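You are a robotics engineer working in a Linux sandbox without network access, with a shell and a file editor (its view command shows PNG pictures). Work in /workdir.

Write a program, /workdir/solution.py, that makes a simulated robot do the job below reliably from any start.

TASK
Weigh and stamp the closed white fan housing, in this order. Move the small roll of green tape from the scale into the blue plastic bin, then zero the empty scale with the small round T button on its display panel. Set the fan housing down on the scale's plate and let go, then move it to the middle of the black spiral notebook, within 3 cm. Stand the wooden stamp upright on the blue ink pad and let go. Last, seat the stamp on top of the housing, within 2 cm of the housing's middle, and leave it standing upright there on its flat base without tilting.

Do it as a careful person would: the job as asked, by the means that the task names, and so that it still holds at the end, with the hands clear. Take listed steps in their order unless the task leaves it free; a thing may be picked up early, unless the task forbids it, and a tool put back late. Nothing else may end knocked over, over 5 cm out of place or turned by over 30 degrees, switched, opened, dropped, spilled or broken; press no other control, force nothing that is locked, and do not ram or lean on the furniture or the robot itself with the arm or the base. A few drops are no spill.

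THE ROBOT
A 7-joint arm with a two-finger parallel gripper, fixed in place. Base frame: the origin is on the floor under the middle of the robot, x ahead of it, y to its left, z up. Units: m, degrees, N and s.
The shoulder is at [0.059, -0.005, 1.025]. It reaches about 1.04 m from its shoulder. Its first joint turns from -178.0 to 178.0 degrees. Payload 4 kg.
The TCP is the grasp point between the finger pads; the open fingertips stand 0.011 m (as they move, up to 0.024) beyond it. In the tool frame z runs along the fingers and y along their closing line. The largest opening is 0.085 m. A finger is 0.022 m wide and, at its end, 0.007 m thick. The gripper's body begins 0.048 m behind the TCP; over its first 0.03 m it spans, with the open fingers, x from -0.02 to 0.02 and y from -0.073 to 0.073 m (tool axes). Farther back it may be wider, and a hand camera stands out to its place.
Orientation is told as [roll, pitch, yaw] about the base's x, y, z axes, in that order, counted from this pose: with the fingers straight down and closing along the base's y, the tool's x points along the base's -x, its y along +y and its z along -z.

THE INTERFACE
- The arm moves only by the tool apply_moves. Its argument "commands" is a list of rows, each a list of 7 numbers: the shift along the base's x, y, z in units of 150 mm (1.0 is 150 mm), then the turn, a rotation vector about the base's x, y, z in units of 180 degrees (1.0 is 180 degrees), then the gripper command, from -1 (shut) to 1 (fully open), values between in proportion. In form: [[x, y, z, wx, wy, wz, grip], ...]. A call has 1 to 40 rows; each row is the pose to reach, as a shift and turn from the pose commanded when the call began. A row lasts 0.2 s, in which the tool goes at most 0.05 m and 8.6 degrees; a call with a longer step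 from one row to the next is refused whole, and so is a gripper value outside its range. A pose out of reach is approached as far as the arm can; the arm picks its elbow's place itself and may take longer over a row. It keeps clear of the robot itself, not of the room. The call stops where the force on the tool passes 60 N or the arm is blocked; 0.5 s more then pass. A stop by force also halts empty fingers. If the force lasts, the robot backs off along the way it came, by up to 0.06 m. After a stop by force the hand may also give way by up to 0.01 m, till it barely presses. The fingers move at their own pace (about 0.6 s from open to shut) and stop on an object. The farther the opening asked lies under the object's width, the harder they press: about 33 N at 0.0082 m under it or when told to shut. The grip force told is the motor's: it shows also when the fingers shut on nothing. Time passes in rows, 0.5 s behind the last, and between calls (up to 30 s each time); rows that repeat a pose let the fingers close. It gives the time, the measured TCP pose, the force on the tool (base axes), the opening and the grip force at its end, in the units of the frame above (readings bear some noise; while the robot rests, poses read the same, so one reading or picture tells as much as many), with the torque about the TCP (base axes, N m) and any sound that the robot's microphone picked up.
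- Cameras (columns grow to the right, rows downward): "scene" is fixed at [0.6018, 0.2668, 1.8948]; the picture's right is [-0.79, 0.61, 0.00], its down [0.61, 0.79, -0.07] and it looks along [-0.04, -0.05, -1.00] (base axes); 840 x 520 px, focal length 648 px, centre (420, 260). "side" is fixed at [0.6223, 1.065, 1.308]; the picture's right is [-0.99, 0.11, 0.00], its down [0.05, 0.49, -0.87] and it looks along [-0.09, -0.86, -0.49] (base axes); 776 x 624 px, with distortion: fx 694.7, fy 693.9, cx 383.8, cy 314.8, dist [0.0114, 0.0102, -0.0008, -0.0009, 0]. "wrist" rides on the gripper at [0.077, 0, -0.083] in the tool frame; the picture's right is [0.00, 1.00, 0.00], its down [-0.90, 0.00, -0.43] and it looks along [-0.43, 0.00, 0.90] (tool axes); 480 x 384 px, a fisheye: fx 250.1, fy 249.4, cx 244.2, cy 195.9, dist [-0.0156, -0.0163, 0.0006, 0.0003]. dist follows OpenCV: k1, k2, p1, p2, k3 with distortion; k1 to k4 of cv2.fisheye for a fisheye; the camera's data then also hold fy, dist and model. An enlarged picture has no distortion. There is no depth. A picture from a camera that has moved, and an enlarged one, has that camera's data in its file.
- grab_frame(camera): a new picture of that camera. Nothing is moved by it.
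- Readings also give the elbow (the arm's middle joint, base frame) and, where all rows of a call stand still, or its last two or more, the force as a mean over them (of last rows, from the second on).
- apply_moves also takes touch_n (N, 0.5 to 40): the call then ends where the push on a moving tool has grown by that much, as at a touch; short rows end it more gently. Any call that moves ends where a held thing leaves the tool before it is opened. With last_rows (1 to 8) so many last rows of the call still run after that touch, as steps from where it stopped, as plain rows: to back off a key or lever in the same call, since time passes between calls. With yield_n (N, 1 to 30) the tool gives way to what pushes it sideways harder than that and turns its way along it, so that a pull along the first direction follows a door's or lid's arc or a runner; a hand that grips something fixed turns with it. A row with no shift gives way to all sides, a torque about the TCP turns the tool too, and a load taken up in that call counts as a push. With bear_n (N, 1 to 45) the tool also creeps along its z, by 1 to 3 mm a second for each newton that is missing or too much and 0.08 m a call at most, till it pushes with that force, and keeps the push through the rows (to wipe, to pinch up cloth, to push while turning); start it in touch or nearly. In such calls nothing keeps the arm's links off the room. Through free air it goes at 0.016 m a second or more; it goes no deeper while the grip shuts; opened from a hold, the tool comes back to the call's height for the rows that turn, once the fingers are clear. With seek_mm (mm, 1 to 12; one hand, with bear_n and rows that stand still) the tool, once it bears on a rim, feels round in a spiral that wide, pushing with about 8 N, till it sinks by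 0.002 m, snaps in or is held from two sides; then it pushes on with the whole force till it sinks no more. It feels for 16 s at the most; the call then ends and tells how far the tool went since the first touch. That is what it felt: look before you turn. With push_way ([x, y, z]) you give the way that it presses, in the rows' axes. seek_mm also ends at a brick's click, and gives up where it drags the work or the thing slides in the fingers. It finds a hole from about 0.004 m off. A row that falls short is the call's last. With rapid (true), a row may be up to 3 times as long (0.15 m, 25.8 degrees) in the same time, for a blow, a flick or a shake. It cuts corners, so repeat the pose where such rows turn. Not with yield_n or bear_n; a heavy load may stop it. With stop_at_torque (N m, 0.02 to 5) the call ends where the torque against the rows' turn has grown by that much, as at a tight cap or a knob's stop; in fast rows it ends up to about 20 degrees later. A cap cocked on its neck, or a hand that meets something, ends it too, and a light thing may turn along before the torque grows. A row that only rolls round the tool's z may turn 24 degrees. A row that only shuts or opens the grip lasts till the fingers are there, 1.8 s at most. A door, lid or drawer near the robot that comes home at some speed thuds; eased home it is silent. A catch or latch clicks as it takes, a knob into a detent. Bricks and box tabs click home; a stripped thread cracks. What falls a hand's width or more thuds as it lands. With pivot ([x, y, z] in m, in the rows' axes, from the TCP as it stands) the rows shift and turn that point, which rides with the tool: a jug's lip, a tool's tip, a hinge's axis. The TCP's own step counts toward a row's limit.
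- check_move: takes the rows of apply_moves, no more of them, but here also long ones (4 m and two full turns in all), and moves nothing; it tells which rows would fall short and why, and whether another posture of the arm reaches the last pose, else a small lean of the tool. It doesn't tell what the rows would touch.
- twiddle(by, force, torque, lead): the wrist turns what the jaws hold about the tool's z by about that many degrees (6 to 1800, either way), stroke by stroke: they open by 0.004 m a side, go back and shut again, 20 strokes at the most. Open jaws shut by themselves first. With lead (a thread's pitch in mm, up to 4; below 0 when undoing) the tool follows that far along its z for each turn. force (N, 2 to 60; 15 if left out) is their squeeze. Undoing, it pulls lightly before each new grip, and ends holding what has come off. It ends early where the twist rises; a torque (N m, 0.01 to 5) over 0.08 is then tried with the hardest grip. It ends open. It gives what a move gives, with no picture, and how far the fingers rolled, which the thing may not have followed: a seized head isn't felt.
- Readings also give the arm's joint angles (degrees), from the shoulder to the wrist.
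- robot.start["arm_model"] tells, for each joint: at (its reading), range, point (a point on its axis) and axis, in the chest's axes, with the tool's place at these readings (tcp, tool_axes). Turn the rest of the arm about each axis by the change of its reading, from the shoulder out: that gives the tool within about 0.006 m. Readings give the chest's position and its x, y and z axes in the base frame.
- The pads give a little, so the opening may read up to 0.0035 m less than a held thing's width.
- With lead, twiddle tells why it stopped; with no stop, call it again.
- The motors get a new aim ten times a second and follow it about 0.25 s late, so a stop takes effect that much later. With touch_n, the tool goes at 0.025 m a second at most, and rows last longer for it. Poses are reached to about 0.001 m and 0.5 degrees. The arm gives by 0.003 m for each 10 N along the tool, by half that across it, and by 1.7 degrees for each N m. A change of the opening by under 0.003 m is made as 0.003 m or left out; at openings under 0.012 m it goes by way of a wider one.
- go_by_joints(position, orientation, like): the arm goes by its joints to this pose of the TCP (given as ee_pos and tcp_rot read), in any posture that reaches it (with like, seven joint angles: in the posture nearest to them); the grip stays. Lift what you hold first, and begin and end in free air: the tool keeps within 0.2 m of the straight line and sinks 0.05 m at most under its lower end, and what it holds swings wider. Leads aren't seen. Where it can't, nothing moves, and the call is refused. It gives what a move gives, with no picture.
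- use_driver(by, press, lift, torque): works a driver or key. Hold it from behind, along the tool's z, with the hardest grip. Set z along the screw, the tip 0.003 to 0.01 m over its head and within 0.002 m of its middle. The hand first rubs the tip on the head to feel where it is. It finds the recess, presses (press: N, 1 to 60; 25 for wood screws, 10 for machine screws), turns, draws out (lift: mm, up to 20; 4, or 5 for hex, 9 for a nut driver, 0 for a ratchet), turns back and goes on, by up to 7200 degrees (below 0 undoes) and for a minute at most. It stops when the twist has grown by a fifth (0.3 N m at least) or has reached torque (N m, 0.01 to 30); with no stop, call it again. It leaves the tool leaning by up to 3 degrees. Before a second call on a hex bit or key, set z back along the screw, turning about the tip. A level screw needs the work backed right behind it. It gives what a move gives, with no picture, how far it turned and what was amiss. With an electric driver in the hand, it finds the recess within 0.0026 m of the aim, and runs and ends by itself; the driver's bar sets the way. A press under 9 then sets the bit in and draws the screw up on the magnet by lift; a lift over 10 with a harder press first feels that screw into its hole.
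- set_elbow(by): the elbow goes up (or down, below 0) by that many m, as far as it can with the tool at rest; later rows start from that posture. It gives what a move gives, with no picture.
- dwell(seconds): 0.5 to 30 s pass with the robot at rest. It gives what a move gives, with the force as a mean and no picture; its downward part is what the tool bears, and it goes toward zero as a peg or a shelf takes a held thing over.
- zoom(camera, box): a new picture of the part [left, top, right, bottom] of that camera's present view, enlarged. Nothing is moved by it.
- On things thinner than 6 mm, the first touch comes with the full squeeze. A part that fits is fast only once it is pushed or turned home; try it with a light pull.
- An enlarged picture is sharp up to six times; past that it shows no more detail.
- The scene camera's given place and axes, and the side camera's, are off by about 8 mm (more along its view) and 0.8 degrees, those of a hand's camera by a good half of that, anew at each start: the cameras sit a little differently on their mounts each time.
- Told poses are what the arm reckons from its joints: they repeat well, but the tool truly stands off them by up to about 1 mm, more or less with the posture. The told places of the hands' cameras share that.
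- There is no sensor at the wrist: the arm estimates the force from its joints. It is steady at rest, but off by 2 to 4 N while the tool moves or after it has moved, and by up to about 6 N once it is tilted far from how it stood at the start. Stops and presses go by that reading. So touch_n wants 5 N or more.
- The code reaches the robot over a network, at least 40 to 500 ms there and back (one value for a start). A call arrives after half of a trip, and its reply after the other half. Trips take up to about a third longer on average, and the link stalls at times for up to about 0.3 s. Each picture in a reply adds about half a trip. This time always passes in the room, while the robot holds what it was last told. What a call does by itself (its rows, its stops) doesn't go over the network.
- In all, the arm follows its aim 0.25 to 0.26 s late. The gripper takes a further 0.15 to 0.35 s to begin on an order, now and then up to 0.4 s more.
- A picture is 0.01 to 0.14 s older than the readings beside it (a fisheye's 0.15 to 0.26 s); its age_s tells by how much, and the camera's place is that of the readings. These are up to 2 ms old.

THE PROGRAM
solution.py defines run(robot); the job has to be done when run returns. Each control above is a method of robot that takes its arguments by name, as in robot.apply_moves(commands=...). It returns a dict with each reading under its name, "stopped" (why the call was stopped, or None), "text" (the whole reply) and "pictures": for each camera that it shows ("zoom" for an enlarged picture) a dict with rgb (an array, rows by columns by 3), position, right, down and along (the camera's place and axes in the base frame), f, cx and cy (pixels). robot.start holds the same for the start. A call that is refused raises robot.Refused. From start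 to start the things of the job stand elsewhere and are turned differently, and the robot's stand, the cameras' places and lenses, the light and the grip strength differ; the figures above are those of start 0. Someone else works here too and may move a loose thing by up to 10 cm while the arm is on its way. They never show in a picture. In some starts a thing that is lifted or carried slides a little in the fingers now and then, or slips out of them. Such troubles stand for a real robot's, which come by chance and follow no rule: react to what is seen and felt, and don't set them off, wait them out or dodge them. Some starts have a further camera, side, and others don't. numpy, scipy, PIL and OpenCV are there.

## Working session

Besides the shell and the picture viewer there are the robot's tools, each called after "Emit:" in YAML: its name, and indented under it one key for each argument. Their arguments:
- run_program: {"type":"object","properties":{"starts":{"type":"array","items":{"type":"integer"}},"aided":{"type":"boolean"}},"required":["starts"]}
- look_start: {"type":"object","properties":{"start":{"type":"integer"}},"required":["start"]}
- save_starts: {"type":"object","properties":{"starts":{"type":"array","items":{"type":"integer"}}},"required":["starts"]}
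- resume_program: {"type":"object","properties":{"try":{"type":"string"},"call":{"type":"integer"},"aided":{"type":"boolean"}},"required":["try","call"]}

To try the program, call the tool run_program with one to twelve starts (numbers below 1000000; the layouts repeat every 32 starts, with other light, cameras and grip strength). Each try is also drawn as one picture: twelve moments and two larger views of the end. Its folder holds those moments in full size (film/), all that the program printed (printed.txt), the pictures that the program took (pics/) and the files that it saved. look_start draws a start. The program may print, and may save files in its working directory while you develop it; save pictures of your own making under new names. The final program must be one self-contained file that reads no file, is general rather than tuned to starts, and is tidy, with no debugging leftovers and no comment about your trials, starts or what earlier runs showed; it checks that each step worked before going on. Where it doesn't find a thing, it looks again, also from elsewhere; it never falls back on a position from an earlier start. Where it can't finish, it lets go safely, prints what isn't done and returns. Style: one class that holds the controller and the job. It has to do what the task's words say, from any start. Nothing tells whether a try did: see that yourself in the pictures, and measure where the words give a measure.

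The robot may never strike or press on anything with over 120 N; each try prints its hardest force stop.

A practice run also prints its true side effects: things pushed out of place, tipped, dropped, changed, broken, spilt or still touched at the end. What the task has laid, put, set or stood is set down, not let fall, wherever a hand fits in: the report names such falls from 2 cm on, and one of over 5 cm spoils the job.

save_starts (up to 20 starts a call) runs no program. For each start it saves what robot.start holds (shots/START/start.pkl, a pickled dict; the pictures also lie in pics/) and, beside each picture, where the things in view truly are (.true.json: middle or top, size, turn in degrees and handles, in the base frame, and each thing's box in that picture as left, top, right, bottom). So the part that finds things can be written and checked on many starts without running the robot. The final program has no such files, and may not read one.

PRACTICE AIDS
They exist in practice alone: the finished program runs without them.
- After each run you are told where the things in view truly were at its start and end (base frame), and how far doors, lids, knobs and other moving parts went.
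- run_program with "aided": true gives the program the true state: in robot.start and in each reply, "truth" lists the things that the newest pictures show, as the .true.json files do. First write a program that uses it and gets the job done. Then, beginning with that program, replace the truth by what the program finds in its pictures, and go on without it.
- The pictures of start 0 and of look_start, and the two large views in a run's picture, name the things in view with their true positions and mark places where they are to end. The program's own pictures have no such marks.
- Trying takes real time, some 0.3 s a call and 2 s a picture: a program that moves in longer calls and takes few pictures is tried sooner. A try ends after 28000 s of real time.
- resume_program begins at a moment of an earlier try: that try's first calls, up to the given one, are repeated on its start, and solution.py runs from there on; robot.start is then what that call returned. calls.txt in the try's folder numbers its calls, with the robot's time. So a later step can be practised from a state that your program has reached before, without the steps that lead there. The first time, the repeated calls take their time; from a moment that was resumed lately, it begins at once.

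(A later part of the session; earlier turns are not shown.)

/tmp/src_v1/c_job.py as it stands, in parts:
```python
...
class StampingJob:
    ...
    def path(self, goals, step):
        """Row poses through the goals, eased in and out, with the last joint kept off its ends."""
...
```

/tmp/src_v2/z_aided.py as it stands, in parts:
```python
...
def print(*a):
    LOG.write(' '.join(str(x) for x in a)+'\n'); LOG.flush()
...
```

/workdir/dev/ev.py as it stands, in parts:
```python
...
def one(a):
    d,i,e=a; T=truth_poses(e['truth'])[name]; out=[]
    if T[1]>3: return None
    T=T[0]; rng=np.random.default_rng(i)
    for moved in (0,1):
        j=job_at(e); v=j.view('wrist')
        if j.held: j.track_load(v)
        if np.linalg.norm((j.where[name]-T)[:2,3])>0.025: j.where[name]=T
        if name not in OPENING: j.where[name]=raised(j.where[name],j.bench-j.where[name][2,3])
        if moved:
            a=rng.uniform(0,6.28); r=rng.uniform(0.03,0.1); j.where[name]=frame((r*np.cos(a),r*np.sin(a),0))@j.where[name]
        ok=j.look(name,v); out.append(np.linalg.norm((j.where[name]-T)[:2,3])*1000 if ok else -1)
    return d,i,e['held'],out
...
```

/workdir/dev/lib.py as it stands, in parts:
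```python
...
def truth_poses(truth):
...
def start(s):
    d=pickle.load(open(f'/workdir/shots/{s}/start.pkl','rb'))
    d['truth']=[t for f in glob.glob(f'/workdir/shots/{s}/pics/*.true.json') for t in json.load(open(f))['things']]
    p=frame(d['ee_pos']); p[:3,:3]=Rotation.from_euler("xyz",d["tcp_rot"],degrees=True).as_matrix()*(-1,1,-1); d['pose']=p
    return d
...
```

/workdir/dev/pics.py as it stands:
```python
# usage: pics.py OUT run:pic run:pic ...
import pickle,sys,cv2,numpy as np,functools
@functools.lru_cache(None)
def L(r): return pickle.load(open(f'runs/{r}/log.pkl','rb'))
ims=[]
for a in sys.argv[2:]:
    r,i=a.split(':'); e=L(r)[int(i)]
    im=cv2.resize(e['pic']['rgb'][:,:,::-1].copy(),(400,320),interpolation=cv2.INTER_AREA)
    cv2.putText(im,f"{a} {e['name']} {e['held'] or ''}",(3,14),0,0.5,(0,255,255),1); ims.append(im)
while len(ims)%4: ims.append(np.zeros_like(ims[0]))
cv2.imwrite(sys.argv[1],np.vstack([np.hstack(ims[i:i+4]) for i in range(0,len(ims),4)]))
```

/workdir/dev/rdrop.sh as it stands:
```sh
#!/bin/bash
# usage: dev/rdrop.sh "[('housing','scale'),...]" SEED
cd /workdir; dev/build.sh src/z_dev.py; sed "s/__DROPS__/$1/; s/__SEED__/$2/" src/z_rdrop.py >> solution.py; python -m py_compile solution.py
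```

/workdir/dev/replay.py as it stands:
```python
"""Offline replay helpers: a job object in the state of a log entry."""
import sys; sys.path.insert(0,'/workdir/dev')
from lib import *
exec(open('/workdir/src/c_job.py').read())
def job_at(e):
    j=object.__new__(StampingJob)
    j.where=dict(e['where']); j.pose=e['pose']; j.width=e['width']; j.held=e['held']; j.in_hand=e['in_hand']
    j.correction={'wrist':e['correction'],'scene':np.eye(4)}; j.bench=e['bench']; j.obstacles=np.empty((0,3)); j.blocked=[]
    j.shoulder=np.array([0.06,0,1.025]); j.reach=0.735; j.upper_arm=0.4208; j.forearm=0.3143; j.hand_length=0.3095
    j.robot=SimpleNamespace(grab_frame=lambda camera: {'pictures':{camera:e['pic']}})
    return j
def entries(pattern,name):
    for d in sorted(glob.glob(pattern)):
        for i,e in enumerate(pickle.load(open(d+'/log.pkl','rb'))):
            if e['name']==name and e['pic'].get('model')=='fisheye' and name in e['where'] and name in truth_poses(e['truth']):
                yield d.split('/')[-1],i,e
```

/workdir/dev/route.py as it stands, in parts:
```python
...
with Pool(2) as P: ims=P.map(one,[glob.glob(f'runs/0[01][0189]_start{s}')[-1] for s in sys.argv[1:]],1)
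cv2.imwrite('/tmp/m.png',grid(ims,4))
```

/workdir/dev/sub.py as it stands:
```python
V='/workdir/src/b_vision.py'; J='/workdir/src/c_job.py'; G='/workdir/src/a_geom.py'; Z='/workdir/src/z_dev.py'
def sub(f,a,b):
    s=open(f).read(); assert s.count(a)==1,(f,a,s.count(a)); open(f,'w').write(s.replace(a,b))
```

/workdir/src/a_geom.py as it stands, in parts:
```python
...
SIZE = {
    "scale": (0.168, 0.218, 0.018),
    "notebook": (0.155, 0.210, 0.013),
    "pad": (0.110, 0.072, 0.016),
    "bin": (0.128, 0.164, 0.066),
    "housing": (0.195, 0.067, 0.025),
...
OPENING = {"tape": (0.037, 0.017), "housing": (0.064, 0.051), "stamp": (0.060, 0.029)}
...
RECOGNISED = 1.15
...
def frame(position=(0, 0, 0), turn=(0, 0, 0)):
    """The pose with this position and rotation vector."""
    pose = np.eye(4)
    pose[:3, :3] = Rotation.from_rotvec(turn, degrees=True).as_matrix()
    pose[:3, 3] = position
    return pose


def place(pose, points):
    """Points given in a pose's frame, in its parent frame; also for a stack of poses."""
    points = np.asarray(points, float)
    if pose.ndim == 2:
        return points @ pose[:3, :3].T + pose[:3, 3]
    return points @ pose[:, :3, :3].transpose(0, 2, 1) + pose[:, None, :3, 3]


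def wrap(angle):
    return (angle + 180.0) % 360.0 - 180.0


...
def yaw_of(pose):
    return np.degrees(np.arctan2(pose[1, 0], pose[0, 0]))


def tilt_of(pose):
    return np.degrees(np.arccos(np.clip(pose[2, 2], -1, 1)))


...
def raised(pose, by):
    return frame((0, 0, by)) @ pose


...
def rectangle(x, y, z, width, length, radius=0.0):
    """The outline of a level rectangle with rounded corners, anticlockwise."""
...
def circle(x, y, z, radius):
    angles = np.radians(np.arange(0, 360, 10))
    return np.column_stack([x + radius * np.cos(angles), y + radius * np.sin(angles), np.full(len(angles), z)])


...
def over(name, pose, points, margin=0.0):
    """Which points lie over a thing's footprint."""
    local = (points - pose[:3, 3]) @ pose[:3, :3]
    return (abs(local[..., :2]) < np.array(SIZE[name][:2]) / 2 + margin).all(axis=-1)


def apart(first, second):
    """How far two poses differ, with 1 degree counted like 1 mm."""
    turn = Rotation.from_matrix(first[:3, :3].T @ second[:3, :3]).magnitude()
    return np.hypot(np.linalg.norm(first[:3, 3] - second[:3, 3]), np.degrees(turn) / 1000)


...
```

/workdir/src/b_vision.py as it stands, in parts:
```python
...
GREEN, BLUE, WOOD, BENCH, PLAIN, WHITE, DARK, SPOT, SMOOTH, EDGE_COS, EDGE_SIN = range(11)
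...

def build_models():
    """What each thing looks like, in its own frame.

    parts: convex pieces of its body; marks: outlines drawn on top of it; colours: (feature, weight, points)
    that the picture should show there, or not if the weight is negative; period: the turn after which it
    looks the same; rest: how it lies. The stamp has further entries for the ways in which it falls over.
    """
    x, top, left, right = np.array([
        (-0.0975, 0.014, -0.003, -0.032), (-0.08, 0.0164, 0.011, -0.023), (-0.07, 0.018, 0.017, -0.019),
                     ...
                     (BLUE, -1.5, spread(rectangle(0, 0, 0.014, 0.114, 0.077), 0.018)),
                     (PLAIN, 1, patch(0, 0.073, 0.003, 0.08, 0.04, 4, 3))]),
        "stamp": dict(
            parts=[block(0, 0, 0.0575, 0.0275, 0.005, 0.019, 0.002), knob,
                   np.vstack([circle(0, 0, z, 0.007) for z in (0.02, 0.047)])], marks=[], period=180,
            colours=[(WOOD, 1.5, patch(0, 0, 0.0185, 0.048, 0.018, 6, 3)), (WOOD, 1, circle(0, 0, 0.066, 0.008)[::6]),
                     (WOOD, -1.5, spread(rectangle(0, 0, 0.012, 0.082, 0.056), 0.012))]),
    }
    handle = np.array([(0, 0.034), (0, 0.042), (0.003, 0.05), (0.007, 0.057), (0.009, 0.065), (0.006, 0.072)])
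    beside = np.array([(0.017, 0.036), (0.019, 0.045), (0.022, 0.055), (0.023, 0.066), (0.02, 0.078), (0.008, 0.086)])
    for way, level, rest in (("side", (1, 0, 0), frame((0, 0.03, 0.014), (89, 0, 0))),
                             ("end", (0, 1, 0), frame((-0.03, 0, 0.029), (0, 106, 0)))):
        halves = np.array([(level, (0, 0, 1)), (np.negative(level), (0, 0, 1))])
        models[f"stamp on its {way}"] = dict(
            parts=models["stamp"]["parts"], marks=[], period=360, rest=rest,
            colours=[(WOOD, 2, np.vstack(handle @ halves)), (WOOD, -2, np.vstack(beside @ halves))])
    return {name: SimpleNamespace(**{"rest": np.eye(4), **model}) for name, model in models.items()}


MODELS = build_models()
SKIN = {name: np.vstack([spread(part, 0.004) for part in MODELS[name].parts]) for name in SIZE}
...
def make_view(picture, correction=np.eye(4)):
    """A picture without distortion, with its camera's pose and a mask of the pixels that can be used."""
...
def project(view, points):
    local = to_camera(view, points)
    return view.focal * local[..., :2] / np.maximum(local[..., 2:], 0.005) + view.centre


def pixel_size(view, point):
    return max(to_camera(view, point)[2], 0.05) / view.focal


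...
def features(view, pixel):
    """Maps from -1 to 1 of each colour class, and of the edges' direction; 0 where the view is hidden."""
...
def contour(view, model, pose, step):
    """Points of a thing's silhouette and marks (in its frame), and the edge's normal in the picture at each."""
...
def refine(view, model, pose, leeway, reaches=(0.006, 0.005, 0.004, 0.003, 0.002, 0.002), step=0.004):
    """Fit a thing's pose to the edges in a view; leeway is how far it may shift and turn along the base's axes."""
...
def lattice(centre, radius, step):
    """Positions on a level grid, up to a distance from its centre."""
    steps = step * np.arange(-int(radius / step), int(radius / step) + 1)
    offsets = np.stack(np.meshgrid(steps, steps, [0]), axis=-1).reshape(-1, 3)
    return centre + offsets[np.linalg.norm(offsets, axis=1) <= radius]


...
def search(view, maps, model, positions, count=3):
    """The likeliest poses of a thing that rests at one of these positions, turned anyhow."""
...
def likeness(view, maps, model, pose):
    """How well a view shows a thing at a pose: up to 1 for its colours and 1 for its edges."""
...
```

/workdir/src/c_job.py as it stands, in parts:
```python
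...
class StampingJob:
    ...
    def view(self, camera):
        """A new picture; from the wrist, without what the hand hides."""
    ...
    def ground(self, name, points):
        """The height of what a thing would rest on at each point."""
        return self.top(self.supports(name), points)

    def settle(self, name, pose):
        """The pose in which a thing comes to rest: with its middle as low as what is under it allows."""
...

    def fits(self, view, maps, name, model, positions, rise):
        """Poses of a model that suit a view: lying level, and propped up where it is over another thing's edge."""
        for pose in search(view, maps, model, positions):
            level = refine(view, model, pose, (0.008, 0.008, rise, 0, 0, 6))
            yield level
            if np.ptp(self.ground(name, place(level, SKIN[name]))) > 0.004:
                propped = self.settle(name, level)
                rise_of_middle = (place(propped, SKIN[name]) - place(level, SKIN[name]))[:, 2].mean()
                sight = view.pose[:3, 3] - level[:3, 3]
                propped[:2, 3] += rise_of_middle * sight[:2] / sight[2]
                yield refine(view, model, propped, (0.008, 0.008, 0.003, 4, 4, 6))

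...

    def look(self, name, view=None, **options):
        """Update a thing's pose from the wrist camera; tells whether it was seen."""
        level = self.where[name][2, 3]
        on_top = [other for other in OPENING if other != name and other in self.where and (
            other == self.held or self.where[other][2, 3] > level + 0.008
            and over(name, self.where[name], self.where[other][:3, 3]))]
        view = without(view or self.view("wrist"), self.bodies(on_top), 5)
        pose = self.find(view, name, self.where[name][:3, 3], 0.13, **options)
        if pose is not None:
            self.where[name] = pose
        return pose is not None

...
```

```bash
cd /workdir && sed -n 20,40p dev/lib.py; cat > dev/over.py <<'EOF'
"""usage: over.py name run:pic ... ; draws the fit enlarged"""
import sys; sys.path.insert(0,'/workdir/dev')
from replay import *
import functools
@functools.lru_cache(None)
def L(r): return pickle.load(open(f'runs/{r}/log.pkl','rb'))
ims=[]; name=sys.argv[1]
for a in sys.argv[2:]:
    r,i=a.split(':'); e=L(r)[int(i)]; j=job_at(e); v=j.view('wrist'); T=truth_poses(e['truth'])[name][0]; c=place(T,(0,0,SIZE[name][2]/2))
    j.where[name]=frame((*j.where[name][:2,3],j.bench)); ok=j.look(name,v)
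    pc=project(v,c); h=max(SIZE[name])*0.75/pixel_size(v,c); k=200/h
    M=np.array([[k,0,200-k*pc[0]],[0,k,200-k*pc[1]]]); im=cv2.warpAffine((v.rgb[:,:,::-1]*255*(0.6+0.4*v.usable[...,None])).astype(np.uint8),M,(400,400),flags=cv2.INTER_CUBIC)
    if ok:
        p,_=contour(v,MODELS[name],j.where[name],0.002)
        for q in project(v,place(j.where[name],p)): cv2.circle(im,tuple((M@[*q,1]).astype(int).tolist()),1,(0,0,255),-1)
    cv2.circle(im,(200,200),3,(255,255,255),-1); cv2.putText(im,a,(3,14),0,0.5,(0,255,255),1); ims.append(im)
while len(ims)%4: ims.append(np.zeros_like(ims[0]))
cv2.imwrite('/tmp/m.png',np.vstack([np.hstack(ims[i:i+4]) for i in range(0,len(ims),4)]))
EOF
python dev/over.py stamp 018_start115:54 018_start118:51 018_start116:55 018_start116:70 018_start123:76 017_start102:75 018_start116:68 018_start119:52
```

```text
    im=(view.rgb[:,:,::-1]**gamma*255*(0.5+0.5*view.usable[...,None])).astype(np.uint8)
    im=cv2.resize(im,None,fx=k,fy=k,interpolation=cv2.INTER_CUBIC)
    for model,pose,col in items:
        p,_=contour(view,model,pose,0.003)
        for u,v in project(view,place(pose,p)): cv2.circle(im,(int(((u+.5)*k-.5)*16),int(((v+.5)*k-.5)*16)),16 if k>1 else 8,col,-1,cv2.LINE_AA,4)
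    return im
def grid(ims,nc):
    H=max(i.shape[0] for i in ims); W=max(i.shape[1] for i in ims)
    ims=[np.pad(i,((0,H-i.shape[0]),(0,W-i.shape[1]),(0,0))) for i in ims]
    while len(ims)%nc: ims.append(np.zeros_like(ims[0]))
    return np.vstack([np.hstack(ims[i:i+nc]) for i in range(0,len(ims),nc)])
```

View /tmp/m.png

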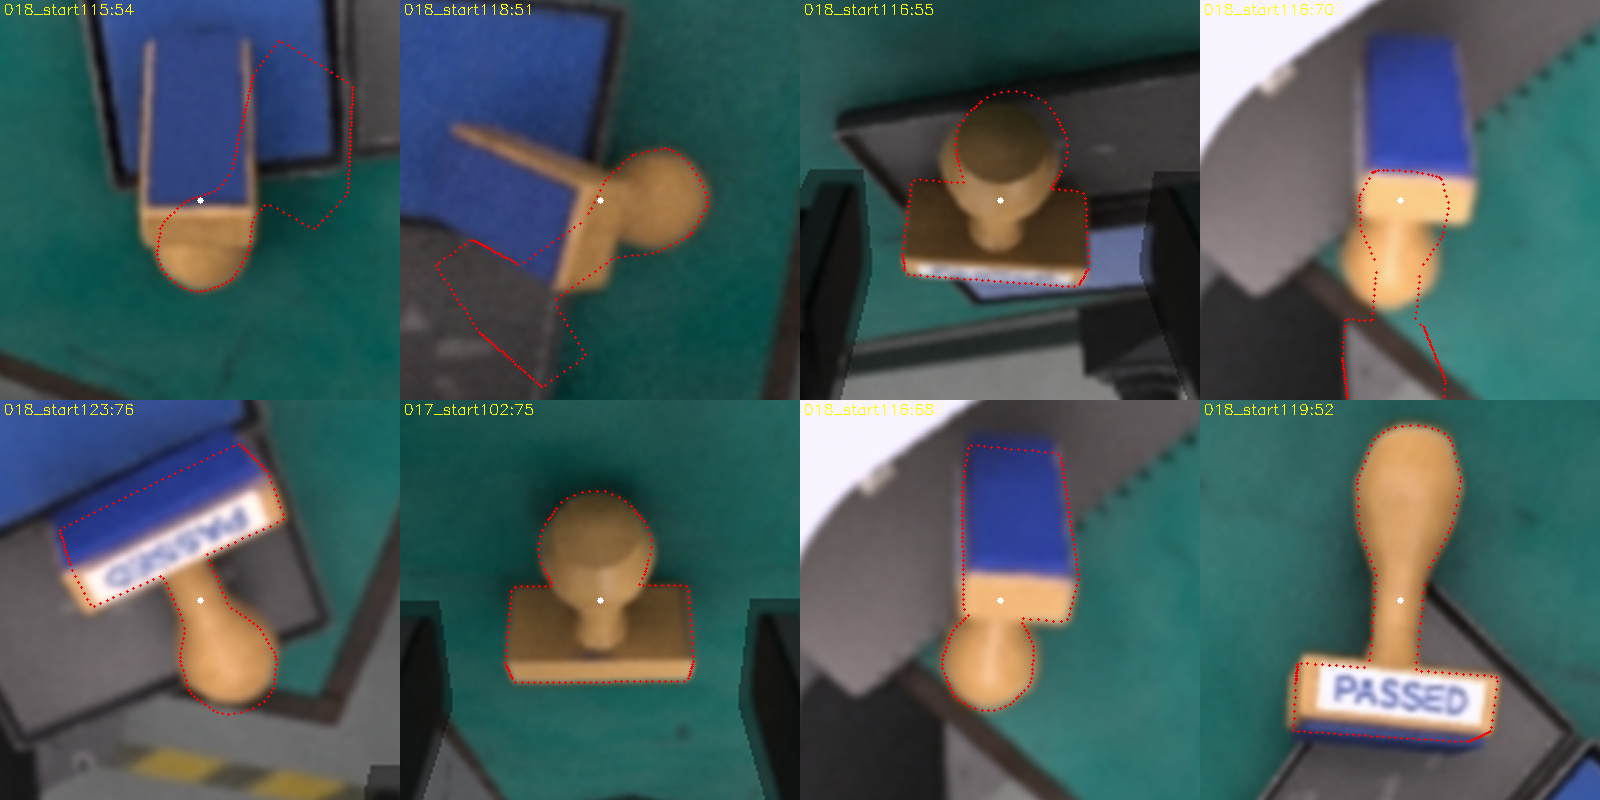

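```bash
cd /workdir && python - <<'EOF'
exec(open('dev/sub.py').read())
s=open(V).read()
a=s.index('    handle = np.array([(0, 0.034)'); b=s.index('    return {name: SimpleNamespace(**{"rest"')
s=s[:a]+'''    for way, tilt in (("side", 89), ("side", 101), ("end", 106), ("end", 121)):
        models[f"stamp on its {way} at {tilt}"] = fallen_stamp(models["stamp"]["parts"], way, tilt)
'''+s[b:]
s=s.replace('''def build_models():''','''def fallen_stamp(parts, way, tilt):
    """What the stamp looks like when it lies on a side or an end of its base, with its handle so far tilted."""
    turn, wide, high = (0, 0.029, 0.014) if way == "side" else (90, 0.014, 0.029)
    rest = frame(turn=(tilt, 0, 0)) @ frame((0, 0, -0.03), (0, 0, turn))

    def both_sides(*spots):
        return place(frame(turn=(0, 0, -turn)), np.vstack([spots, np.multiply(spots, (-1, 1, 1))]))

    return dict(
        parts=[np.vstack([parts[0], rectangle(0, 0, 0, 0.054, 0.024)]), *parts[1:]], period=360,
        marks=[both_sides((wide, high, 0.005), (wide, high, 0.019))[[0, 1, 3, 2]]],
        rest=raised(rest, -place(rest, np.vstack(parts))[:, 2].min()),
        colours=[(WOOD, 2, both_sides((0, 0, 0.045), (0.004, 0, 0.055), (0.009, 0, 0.064), (0.005, 0, 0.071))),
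                 (WOOD, 1.2, both_sides((wide - 0.003, high, 0.01), (wide - 0.003, high, 0.015))),
                 (WOOD, -1.5, both_sides((0.019, 0, 0.045), (0.022, 0, 0.055), (0.023, 0, 0.066), (0.02, 0, 0.078),
                                         (0.008, 0, 0.087))),
                 (WOOD, -0.8, both_sides((0.008, high, -0.002), (wide + 0.008, high, 0.012)))])


def build_models():''')
open(V,'w').write(s)
EOF
time python dev/fallen.py 'runs/018_*' runs/017_start102 | grep stamp;  python dev/over.py stamp 018_start115:54 018_start118:51 018_start116:55 018_start116:70 018_start123:76 017_start102:75 018_start116:68 018_start119:52
```

```text
start115:54 stamp true 122 tilt 121 err [3 6 9] 1.51@121 1.46@121 1.46@121
start115:56 stamp true 122 tilt 121 err [3 6 9] 1.50@121 1.50@121 1.50@121
start116:53 stamp true 86 tilt 91 err [-2 -1  2] 1.70@91 1.70@88 1.68@89
start116:55 stamp true 86 tilt 91 err [-3 -1 -3] 1.47@91 1.30@89 1.14@107
start116:68 stamp true 108 tilt 106 err [ 0  0 -2] 1.52@106 1.28@121 1.07@119
start116:70 stamp true 108 tilt 106 err [ 0  0 -2] 1.50@106 1.27@121 1.06@119
start118:51 stamp true 122 tilt 123 err [-1  1 -1] 1.60@123 1.41@121 1.38@124
start118:53 stamp true 122 tilt 123 err [-1  1  0] 1.62@123 1.37@121 1.10@126
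start119:50 stamp true 98 tilt 96 err [ 0  0 -4] 1.67@96 1.65@101 1.58@89
start119:52 stamp true 98 tilt 101 err [-2  1  2] 1.60@101 1.45@95 1.44@97
start121:67 stamp true 89 tilt 89 err [ 0  0 -2] 1.52@89 1.44@101 1.37@106
start121:70 stamp true 89 tilt 89 err [ 0  0 -5] 1.65@89 1.32@101 1.12@106
start123:56 stamp true 89 tilt 89 err [-1  1 -2] 1.65@89 1.50@101 1.11@106
start123:58 stamp true 89 tilt 89 err [-2  2 -2] 1.69@89 0.94@101 0.94@101
start123:61 stamp true 89 tilt 89 err [-1  1 -3] 1.70@89 1.33@101 1.00@121
start123:76 stamp true 101 tilt 101 err [ 0  2 -2] 1.75@101 1.58@100 1.54@97
start123:78 stamp true 101 tilt 101 err [ 0  2 -2] 1.76@101 1.71@98 1.52@89
start124:78 stamp true 89 tilt 89 err [-1  0 -5] 1.69@89 1.49@101 1.09@106
start102:44 stamp true 89 tilt 89 err [ 0  1 -3] 1.60@89 1.49@101 1.36@106
start102:47 stamp true 89 tilt 89 err [ 0  1 -2] 1.65@89 1.35@101 1.11@0
start102:71 stamp true 89 tilt 89 err [ 0  1 -2] 1.69@89 1.36@101 1.14@106
start102:75 stamp true 89 tilt 89 err [-1 -1 -2] 1.62@89 1.23@121 1.04@106
start102:86 stamp true 89 tilt 89 err [ 1  1 -4] 1.78@89 1.54@101 1.12@121
start102:90 stamp true 89 tilt 89 err [3 2 0] 1.74@89 1.38@101 1.16@121
real	0m16.446s
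user	0m30.728s
sys	0m1.084s
```

View /tmp/m.png

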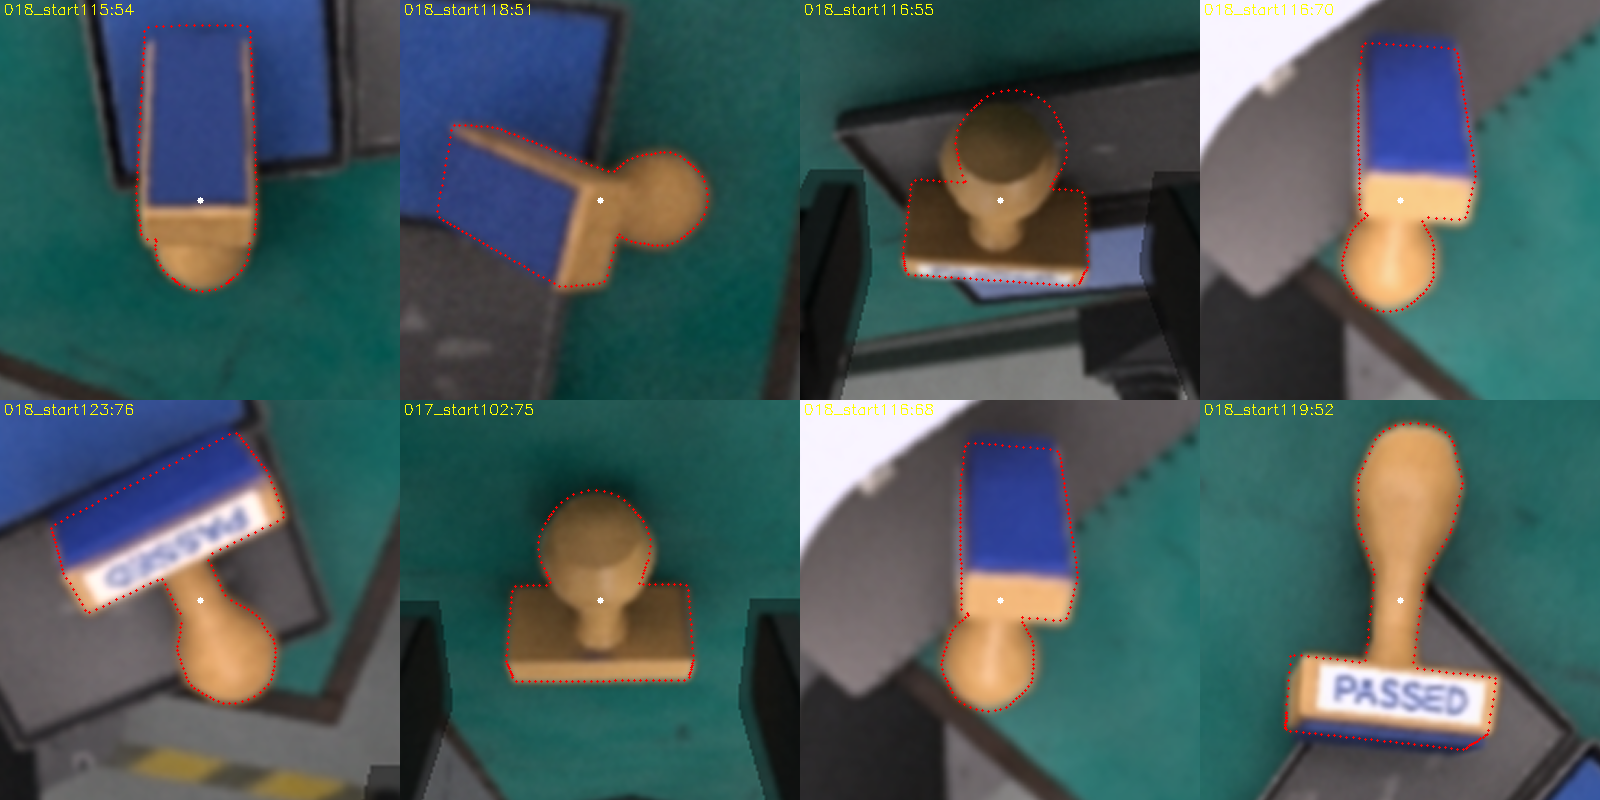

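```bash
cd /workdir && python - <<'EOF'
exec(open('dev/sub.py').read())
s=open(J).read()
a=s.index('    def fits(self'); b=s.index('    def look(self')
s=s[:a]+'''    def fits(self, view, name, model, guess, rise):
        """Poses near a guess that suit a view, each with how unlikely it is: level, propped up or rolled."""
        pose = refine(view, model, guess, (0.008, 0.008, rise, 0, 0, 6))
        points, fallen = place(pose, SKIN[name]), tilt_of(pose) > 1
        yield pose, 0.2 * fallen
        if fallen or np.ptp(self.ground(name, points)) > 0.004:
            propped, sight = self.settle(name, pose), view.pose[:3, 3] - points.mean(axis=0)
            propped[:2, 3] += (place(propped, SKIN[name]) - points)[:, 2].mean() * sight[:2] / sight[2]
            yield refine(view, model, propped, (0.008, 0.008, 0.003, 4, 4, 6)), 0.05
        for roll in (-20, 20) if name == "housing" else ():
            rolled = pose @ frame((0, 0, 0.02), (roll, 0, 0)) @ frame((0, 0, -0.016))
            yield refine(view, model, rolled, (0.008, 0.008, 0.005, 6, 6, 6)), 0.2

    def find(self, view, name, centre, radius, rise=0.0, least=RECOGNISED):
        """The pose of a thing that a view shows near a point, or None; rise is how unsure its height is.

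        The pose in which it was last seen is favoured, the more so while a load hides part of the view.
        """
        models, last = [model for key, model in MODELS.items() if key.startswith(name)], self.where.get(name)
        rise = max(rise, 0.005 * (name in OPENING))
        maps = features(view, pixel_size(view, centre))
        positions = lattice(centre, radius, max(0.004, min(SIZE[name][:2]) / 20))
        positions[:, 2] = self.ground(name, positions)
        found = [(least, None)]
        for model in models:
            for guess in search(view, maps, model, positions):
                for pose, doubt in self.fits(view, name, model, guess, rise):
                    if last is not None:
                        alike = round(wrap(yaw_of(last) - yaw_of(pose)) / model.period) * model.period
                        pose = pose @ frame(turn=(0, 0, alike))
                        doubt -= 0.15 * (apart(pose, last) < 0.035)
                    found.append((likeness(view, maps, model, pose) - doubt, pose))
        if last is not None:
            model = max(models, key=lambda model: model.rest[2, :3] @ last[2, :3])
            pose = refine(view, model, last, (0.003, 0.003, rise, 0, 0, 2), (0.004, 0.003, 0.002, 0.002))
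            found.append((likeness(view, maps, model, pose) + (0.35 if self.held else 0.2), pose))
        return max(found, key=lambda entry: entry[0])[1]

'''+s[b:]
open(J,'w').write(s)
EOF
time python dev/fallen.py 'runs/018_*' runs/017_start102;  python dev/over.py housing 018_start115:36 018_start115:38 018_start124:24 018_start123:28
```

```text
start115:54 stamp true 122 tilt 121 err [1 3 2] 1.51@121 1.46@121 1.46@121
start115:56 stamp true 122 tilt 121 err [1 3 2] 1.50@121 1.50@121 1.50@121
start116:53 stamp true 86 tilt 91 err [-2 -1  2] 1.70@91 1.70@88 1.68@89
start116:55 stamp true 86 tilt 91 err [-2 -1 -3] 1.49@91 1.30@89 1.14@107
start116:68 stamp true 108 tilt 106 err [ 0  0 -2] 1.52@106 1.28@121 1.06@119
start116:70 stamp true 108 tilt 106 err [ 0  0 -2] 1.50@106 1.27@121 1.06@119
start118:51 stamp true 122 tilt 123 err [-1  1 -1] 1.60@123 1.48@124 1.41@121
start118:53 stamp true 122 tilt 123 err [-1  1 -1] 1.62@123 1.37@121 1.01@106
start119:50 stamp true 98 tilt 96 err [ 0  0 -4] 1.67@96 1.65@101 1.58@89
start119:52 stamp true 98 tilt 96 err [-1  1 -5] 1.60@101 1.45@96 1.44@97
start121:67 stamp true 89 tilt 89 err [ 0  0 -2] 1.52@89 1.51@89 1.51@91
start121:70 stamp true 89 tilt 92 err [ 0 -1 -4] 1.69@92 1.69@92 1.65@89
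start123:56 stamp true 89 tilt 90 err [-2  2 -1] 1.65@89 1.65@90 1.64@90
start123:58 stamp true 89 tilt 88 err [-1  1  0] 1.71@88 1.70@87 1.69@89
start123:61 stamp true 89 tilt 91 err [-2  2 -2] 1.70@89 1.69@91 1.69@91
start123:76 stamp true 101 tilt 101 err [ 0  2 -2] 1.75@101 1.58@100 1.54@97
start123:78 stamp true 101 tilt 98 err [  0  -3 -10] 1.76@101 1.71@98 1.71@98
start124:78 stamp true 89 tilt 91 err [-1  1 -4] 1.69@89 1.66@91 1.66@91
start102:44 stamp true 89 tilt 88 err [ 0  1 -1] 1.64@88 1.64@88 1.60@89
start102:47 stamp true 89 tilt 89 err [ 0  1 -2] 1.66@89 1.65@89 1.65@89
start102:71 stamp true 89 tilt 90 err [ 0  1 -2] 1.69@89 1.67@90 1.66@90
start102:75 stamp true 89 tilt 88 err [ 0  0 -1] 1.62@89 1.59@88 1.59@88
start102:86 stamp true 89 tilt 89 err [ 1  2 -3] 1.78@89 1.78@89 1.74@91
start102:90 stamp true 89 tilt 87 err [2 0 1] 1.77@87 1.77@87 1.74@89
start115:36 housing true 24 tilt 22 err [ 4 -5 -5] 1.66@22 0.93@0 0.81@21
start115:38 housing true 24 tilt 22 err [ 4 -5 -5] 1.65@22 0.94@0 0.93@20
start120:36 housing true 5 tilt 6 err [-1  0  1] 1.84@6 1.84@6 1.81@9
start120:38 housing true 5 tilt 6 err [0 0 1] 1.84@6 1.84@6 1.83@7
start120:41 housing true 157 NOTFOUND 0.67@19 0.55@0 0.54@18
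start120:43 housing true 157 NOTFOUND 0.66@19 0.63@22 0.58@0
start123:28 housing true 7 tilt 8 err [0 1 0] 1.79@8 1.78@9 1.75@8
start123:32 housing true 7 tilt 8 err [0 1 1] 1.73@8 1.73@8 1.73@8
start124:24 housing true 13 tilt 11 err [ 0  3 -2] 1.70@11 1.65@10 1.53@14
start124:26 housing true 13 tilt 12 err [0 0 2] 1.77@13 1.77@12 1.76@11
real	0m17.546s
user	0m32.736s
sys	0m1.184s
```

View /tmp/m.png

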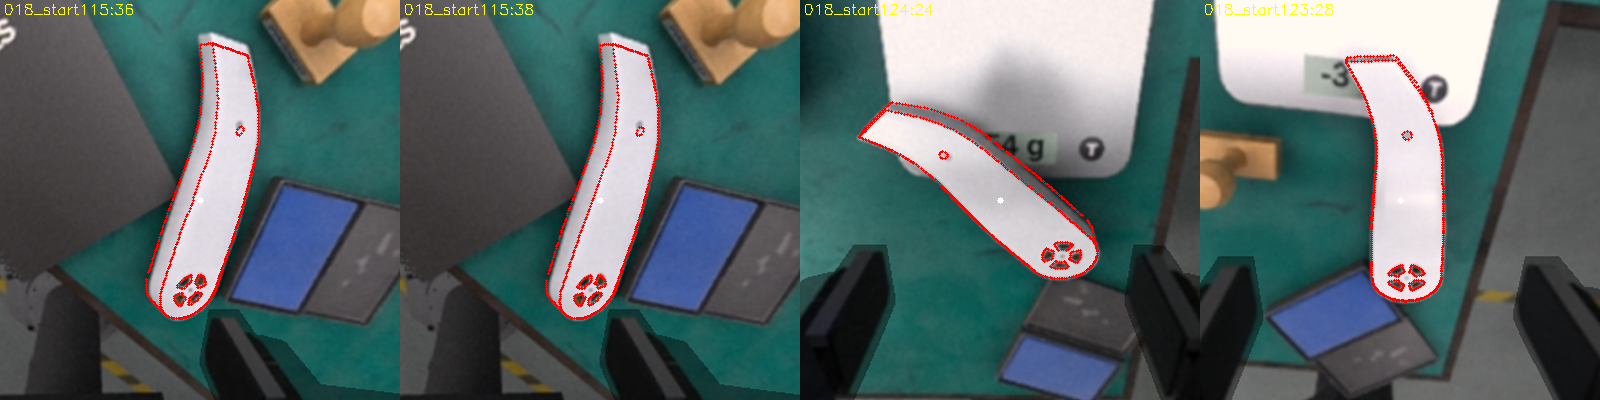

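```bash
cd /workdir && sed -i 's/out.append(np.linalg.norm((j.where\[name\]-T)\[:2,3\])\*1000 if ok else -1)/out.append(np.linalg.norm((j.where[name]-T)[:2,3])*1000+100*(tilt_of(j.where[name])>1) if ok else -1)/' dev/ev.py && time (for n in stamp tape; do python dev/ev.py $n 'runs/016_*' 'runs/017_*' 'runs/011_*'; done)
```

```text
stamp still free 171 notfound 0 err50/95 [1.2 2.6] wrong 0 []
stamp moved free 171 notfound 0 err50/95 [1.2 2.6] wrong 0 []
tape still free 90 notfound 1 err50/95 [1.1 2.2] wrong 0 [('start108', 5, -1)]
tape moved free 90 notfound 1 err50/95 [1.1 2.2] wrong 0 [('start108', 5, -1)]
real	2m39.620s
user	4m57.329s
sys	0m11.331s
```

```bash
cd /workdir && time python dev/ev.py housing 'runs/016_*' 'runs/017_*'; cat dev/survey.py
```

```text
housing still free 212 notfound 0 err50/95 [1.2 2.9] wrong 0 []
housing still held 20 notfound 0 err50/95 [1.  1.9] wrong 0 []
housing moved free 212 notfound 7 err50/95 [1.2 3. ] wrong 0 [('start0', 44, -1), ('start17', 44, -1), ('start21', 44, -1), ('start26', 54, -1), ('start42', 50, -1), ('start108', 46, -1), ('start114', 42, -1)]
housing moved held 20 notfound 0 err50/95 [1.1 9.7] wrong 1 [('start4', 40, 102)]
"""Scene survey on saved starts: score of the true candidate and of the best false one."""
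import sys; sys.path.insert(0,'/workdir/dev')
import replay; from replay import *
from multiprocessing import Pool
cv2.setNumThreads(1)
def one(s):
    d=start(s); T=truth_poses(d['truth']); v=make_view(d['pictures']['scene']); out={}
    c=np.array([0.51,0,0.76]); maps=features(v,pixel_size(v,c))
    for n,m in MODELS.items():
        if n not in T: out[n]=(-1,0,0); continue
        pos=lattice(c+(0,0,0.018*(n=='tape')),0.9,max(0.004,min(SIZE[n][:2])/20)); pos=pos[np.linalg.norm(pos[:,:2]-(0.06,0),axis=1)<1]
        C=[refine(v,m,p,(0.008,0.008,0.015,0,0,6)) for r in m.rests for p in search(v,maps,m,pos,r)]
        Q=[likeness(v,maps,m,p) for p in C]; D=[np.linalg.norm(p[:2,3]-T[n][0][:2,3]) for p in C]
        out[n]=(round(max([q for q,x in zip(Q,D) if x<0.035],default=0),2),round(max([q for q,x in zip(Q,D) if 0.035<=x<0.1],default=0),2),round(max([q for q,x in zip(Q,D) if x>=0.1],default=0),2))
    return s,out
with Pool(2) as P: R=P.map(one,range(int(sys.argv[1]),int(sys.argv[2])),1)
pickle.dump(R,open('/tmp/survey.pkl','wb'))
for n in MODELS:
    print(n,'lowest true',[(float(o[n][0]),s) for s,o in sorted(R,key=lambda r:r[1][n][0])[:5]],'far false',[(float(o[n][2]),s) for s,o in sorted(R,key=lambda r:-r[1][n][2])[:4]],'beaten',[s for s,o in R if max(o[n][1:])>o[n][0]-0.03])
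real	5m10.330s
user	10m0.238s
sys	0m11.419s
```

```bash
cd /workdir
cat > dev/survey2.py <<'EOF'
"""Scene survey for the stamp on saved starts."""
import sys; sys.path.insert(0,'/workdir/dev')
import replay; from replay import *
from multiprocessing import Pool
cv2.setNumThreads(1)
_l=likeness; SC=[]
def lk(v,m,mod,p):
    SC.append((_l(v,m,mod,p),p)); return SC[-1][0]
replay.likeness=lk
def one(s):
    d=start(s); T=truth_poses(d['truth']); v=make_view(d['pictures']['scene']); SC.clear()
    j=job_at(dict(where={},pose=np.eye(4),width=0.08,held=None,in_hand=None,correction=np.eye(4),bench=0.76,pic=None)); t0=time.time()
    p=j.find(v,'stamp',np.array([0.51,0,0.76]),0.9,rise=0.015,least=UNMISTAKABLE['stamp'])
    D=lambda p: np.linalg.norm(p[:2,3]-T['stamp'][0][:2,3]) if 'stamp' in T else 1
    return s,None if p is None else (round(D(p),3),round(tilt_of(p))),round(max([q for q,p in SC if D(p)>0.1],default=0),2),round(max([q for q,p in SC if D(p)<0.1 and tilt_of(p)>1],default=0),2),time.time()-t0
with Pool(2) as P: R=P.map(one,range(int(sys.argv[1]),int(sys.argv[2])),1)
print('none',[r[0] for r in R if r[1] is None],'wrong',[r[:2] for r in R if r[1] and (r[1][0]>0.035 or r[1][1]>1)])
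print('far false',sorted([(float(r[2]),r[0]) for r in R])[-6:],'near lying',sorted([(float(r[3]),r[0]) for r in R])[-6:],'time',max(r[4] for r in R))
EOF
time python dev/survey2.py 0 100; dev/rdrop.sh "[('housing','scale'),('housing','notebook'),('stamp','pad'),('stamp','housing')]" 0
```

```text
none [42] wrong [(69, (np.float64(0.039), 0))]
far false [(1.17, 57), (1.17, 93), (1.2, 42), (1.26, 21), (1.35, 45), (1.36, 34)] near lying [(1.51, 91), (1.53, 20), (1.53, 43), (1.53, 84), (1.55, 65), (1.56, 14)] time 10.091023921966553
real	4m14.331s
user	8m19.756s
sys	0m3.021s
```

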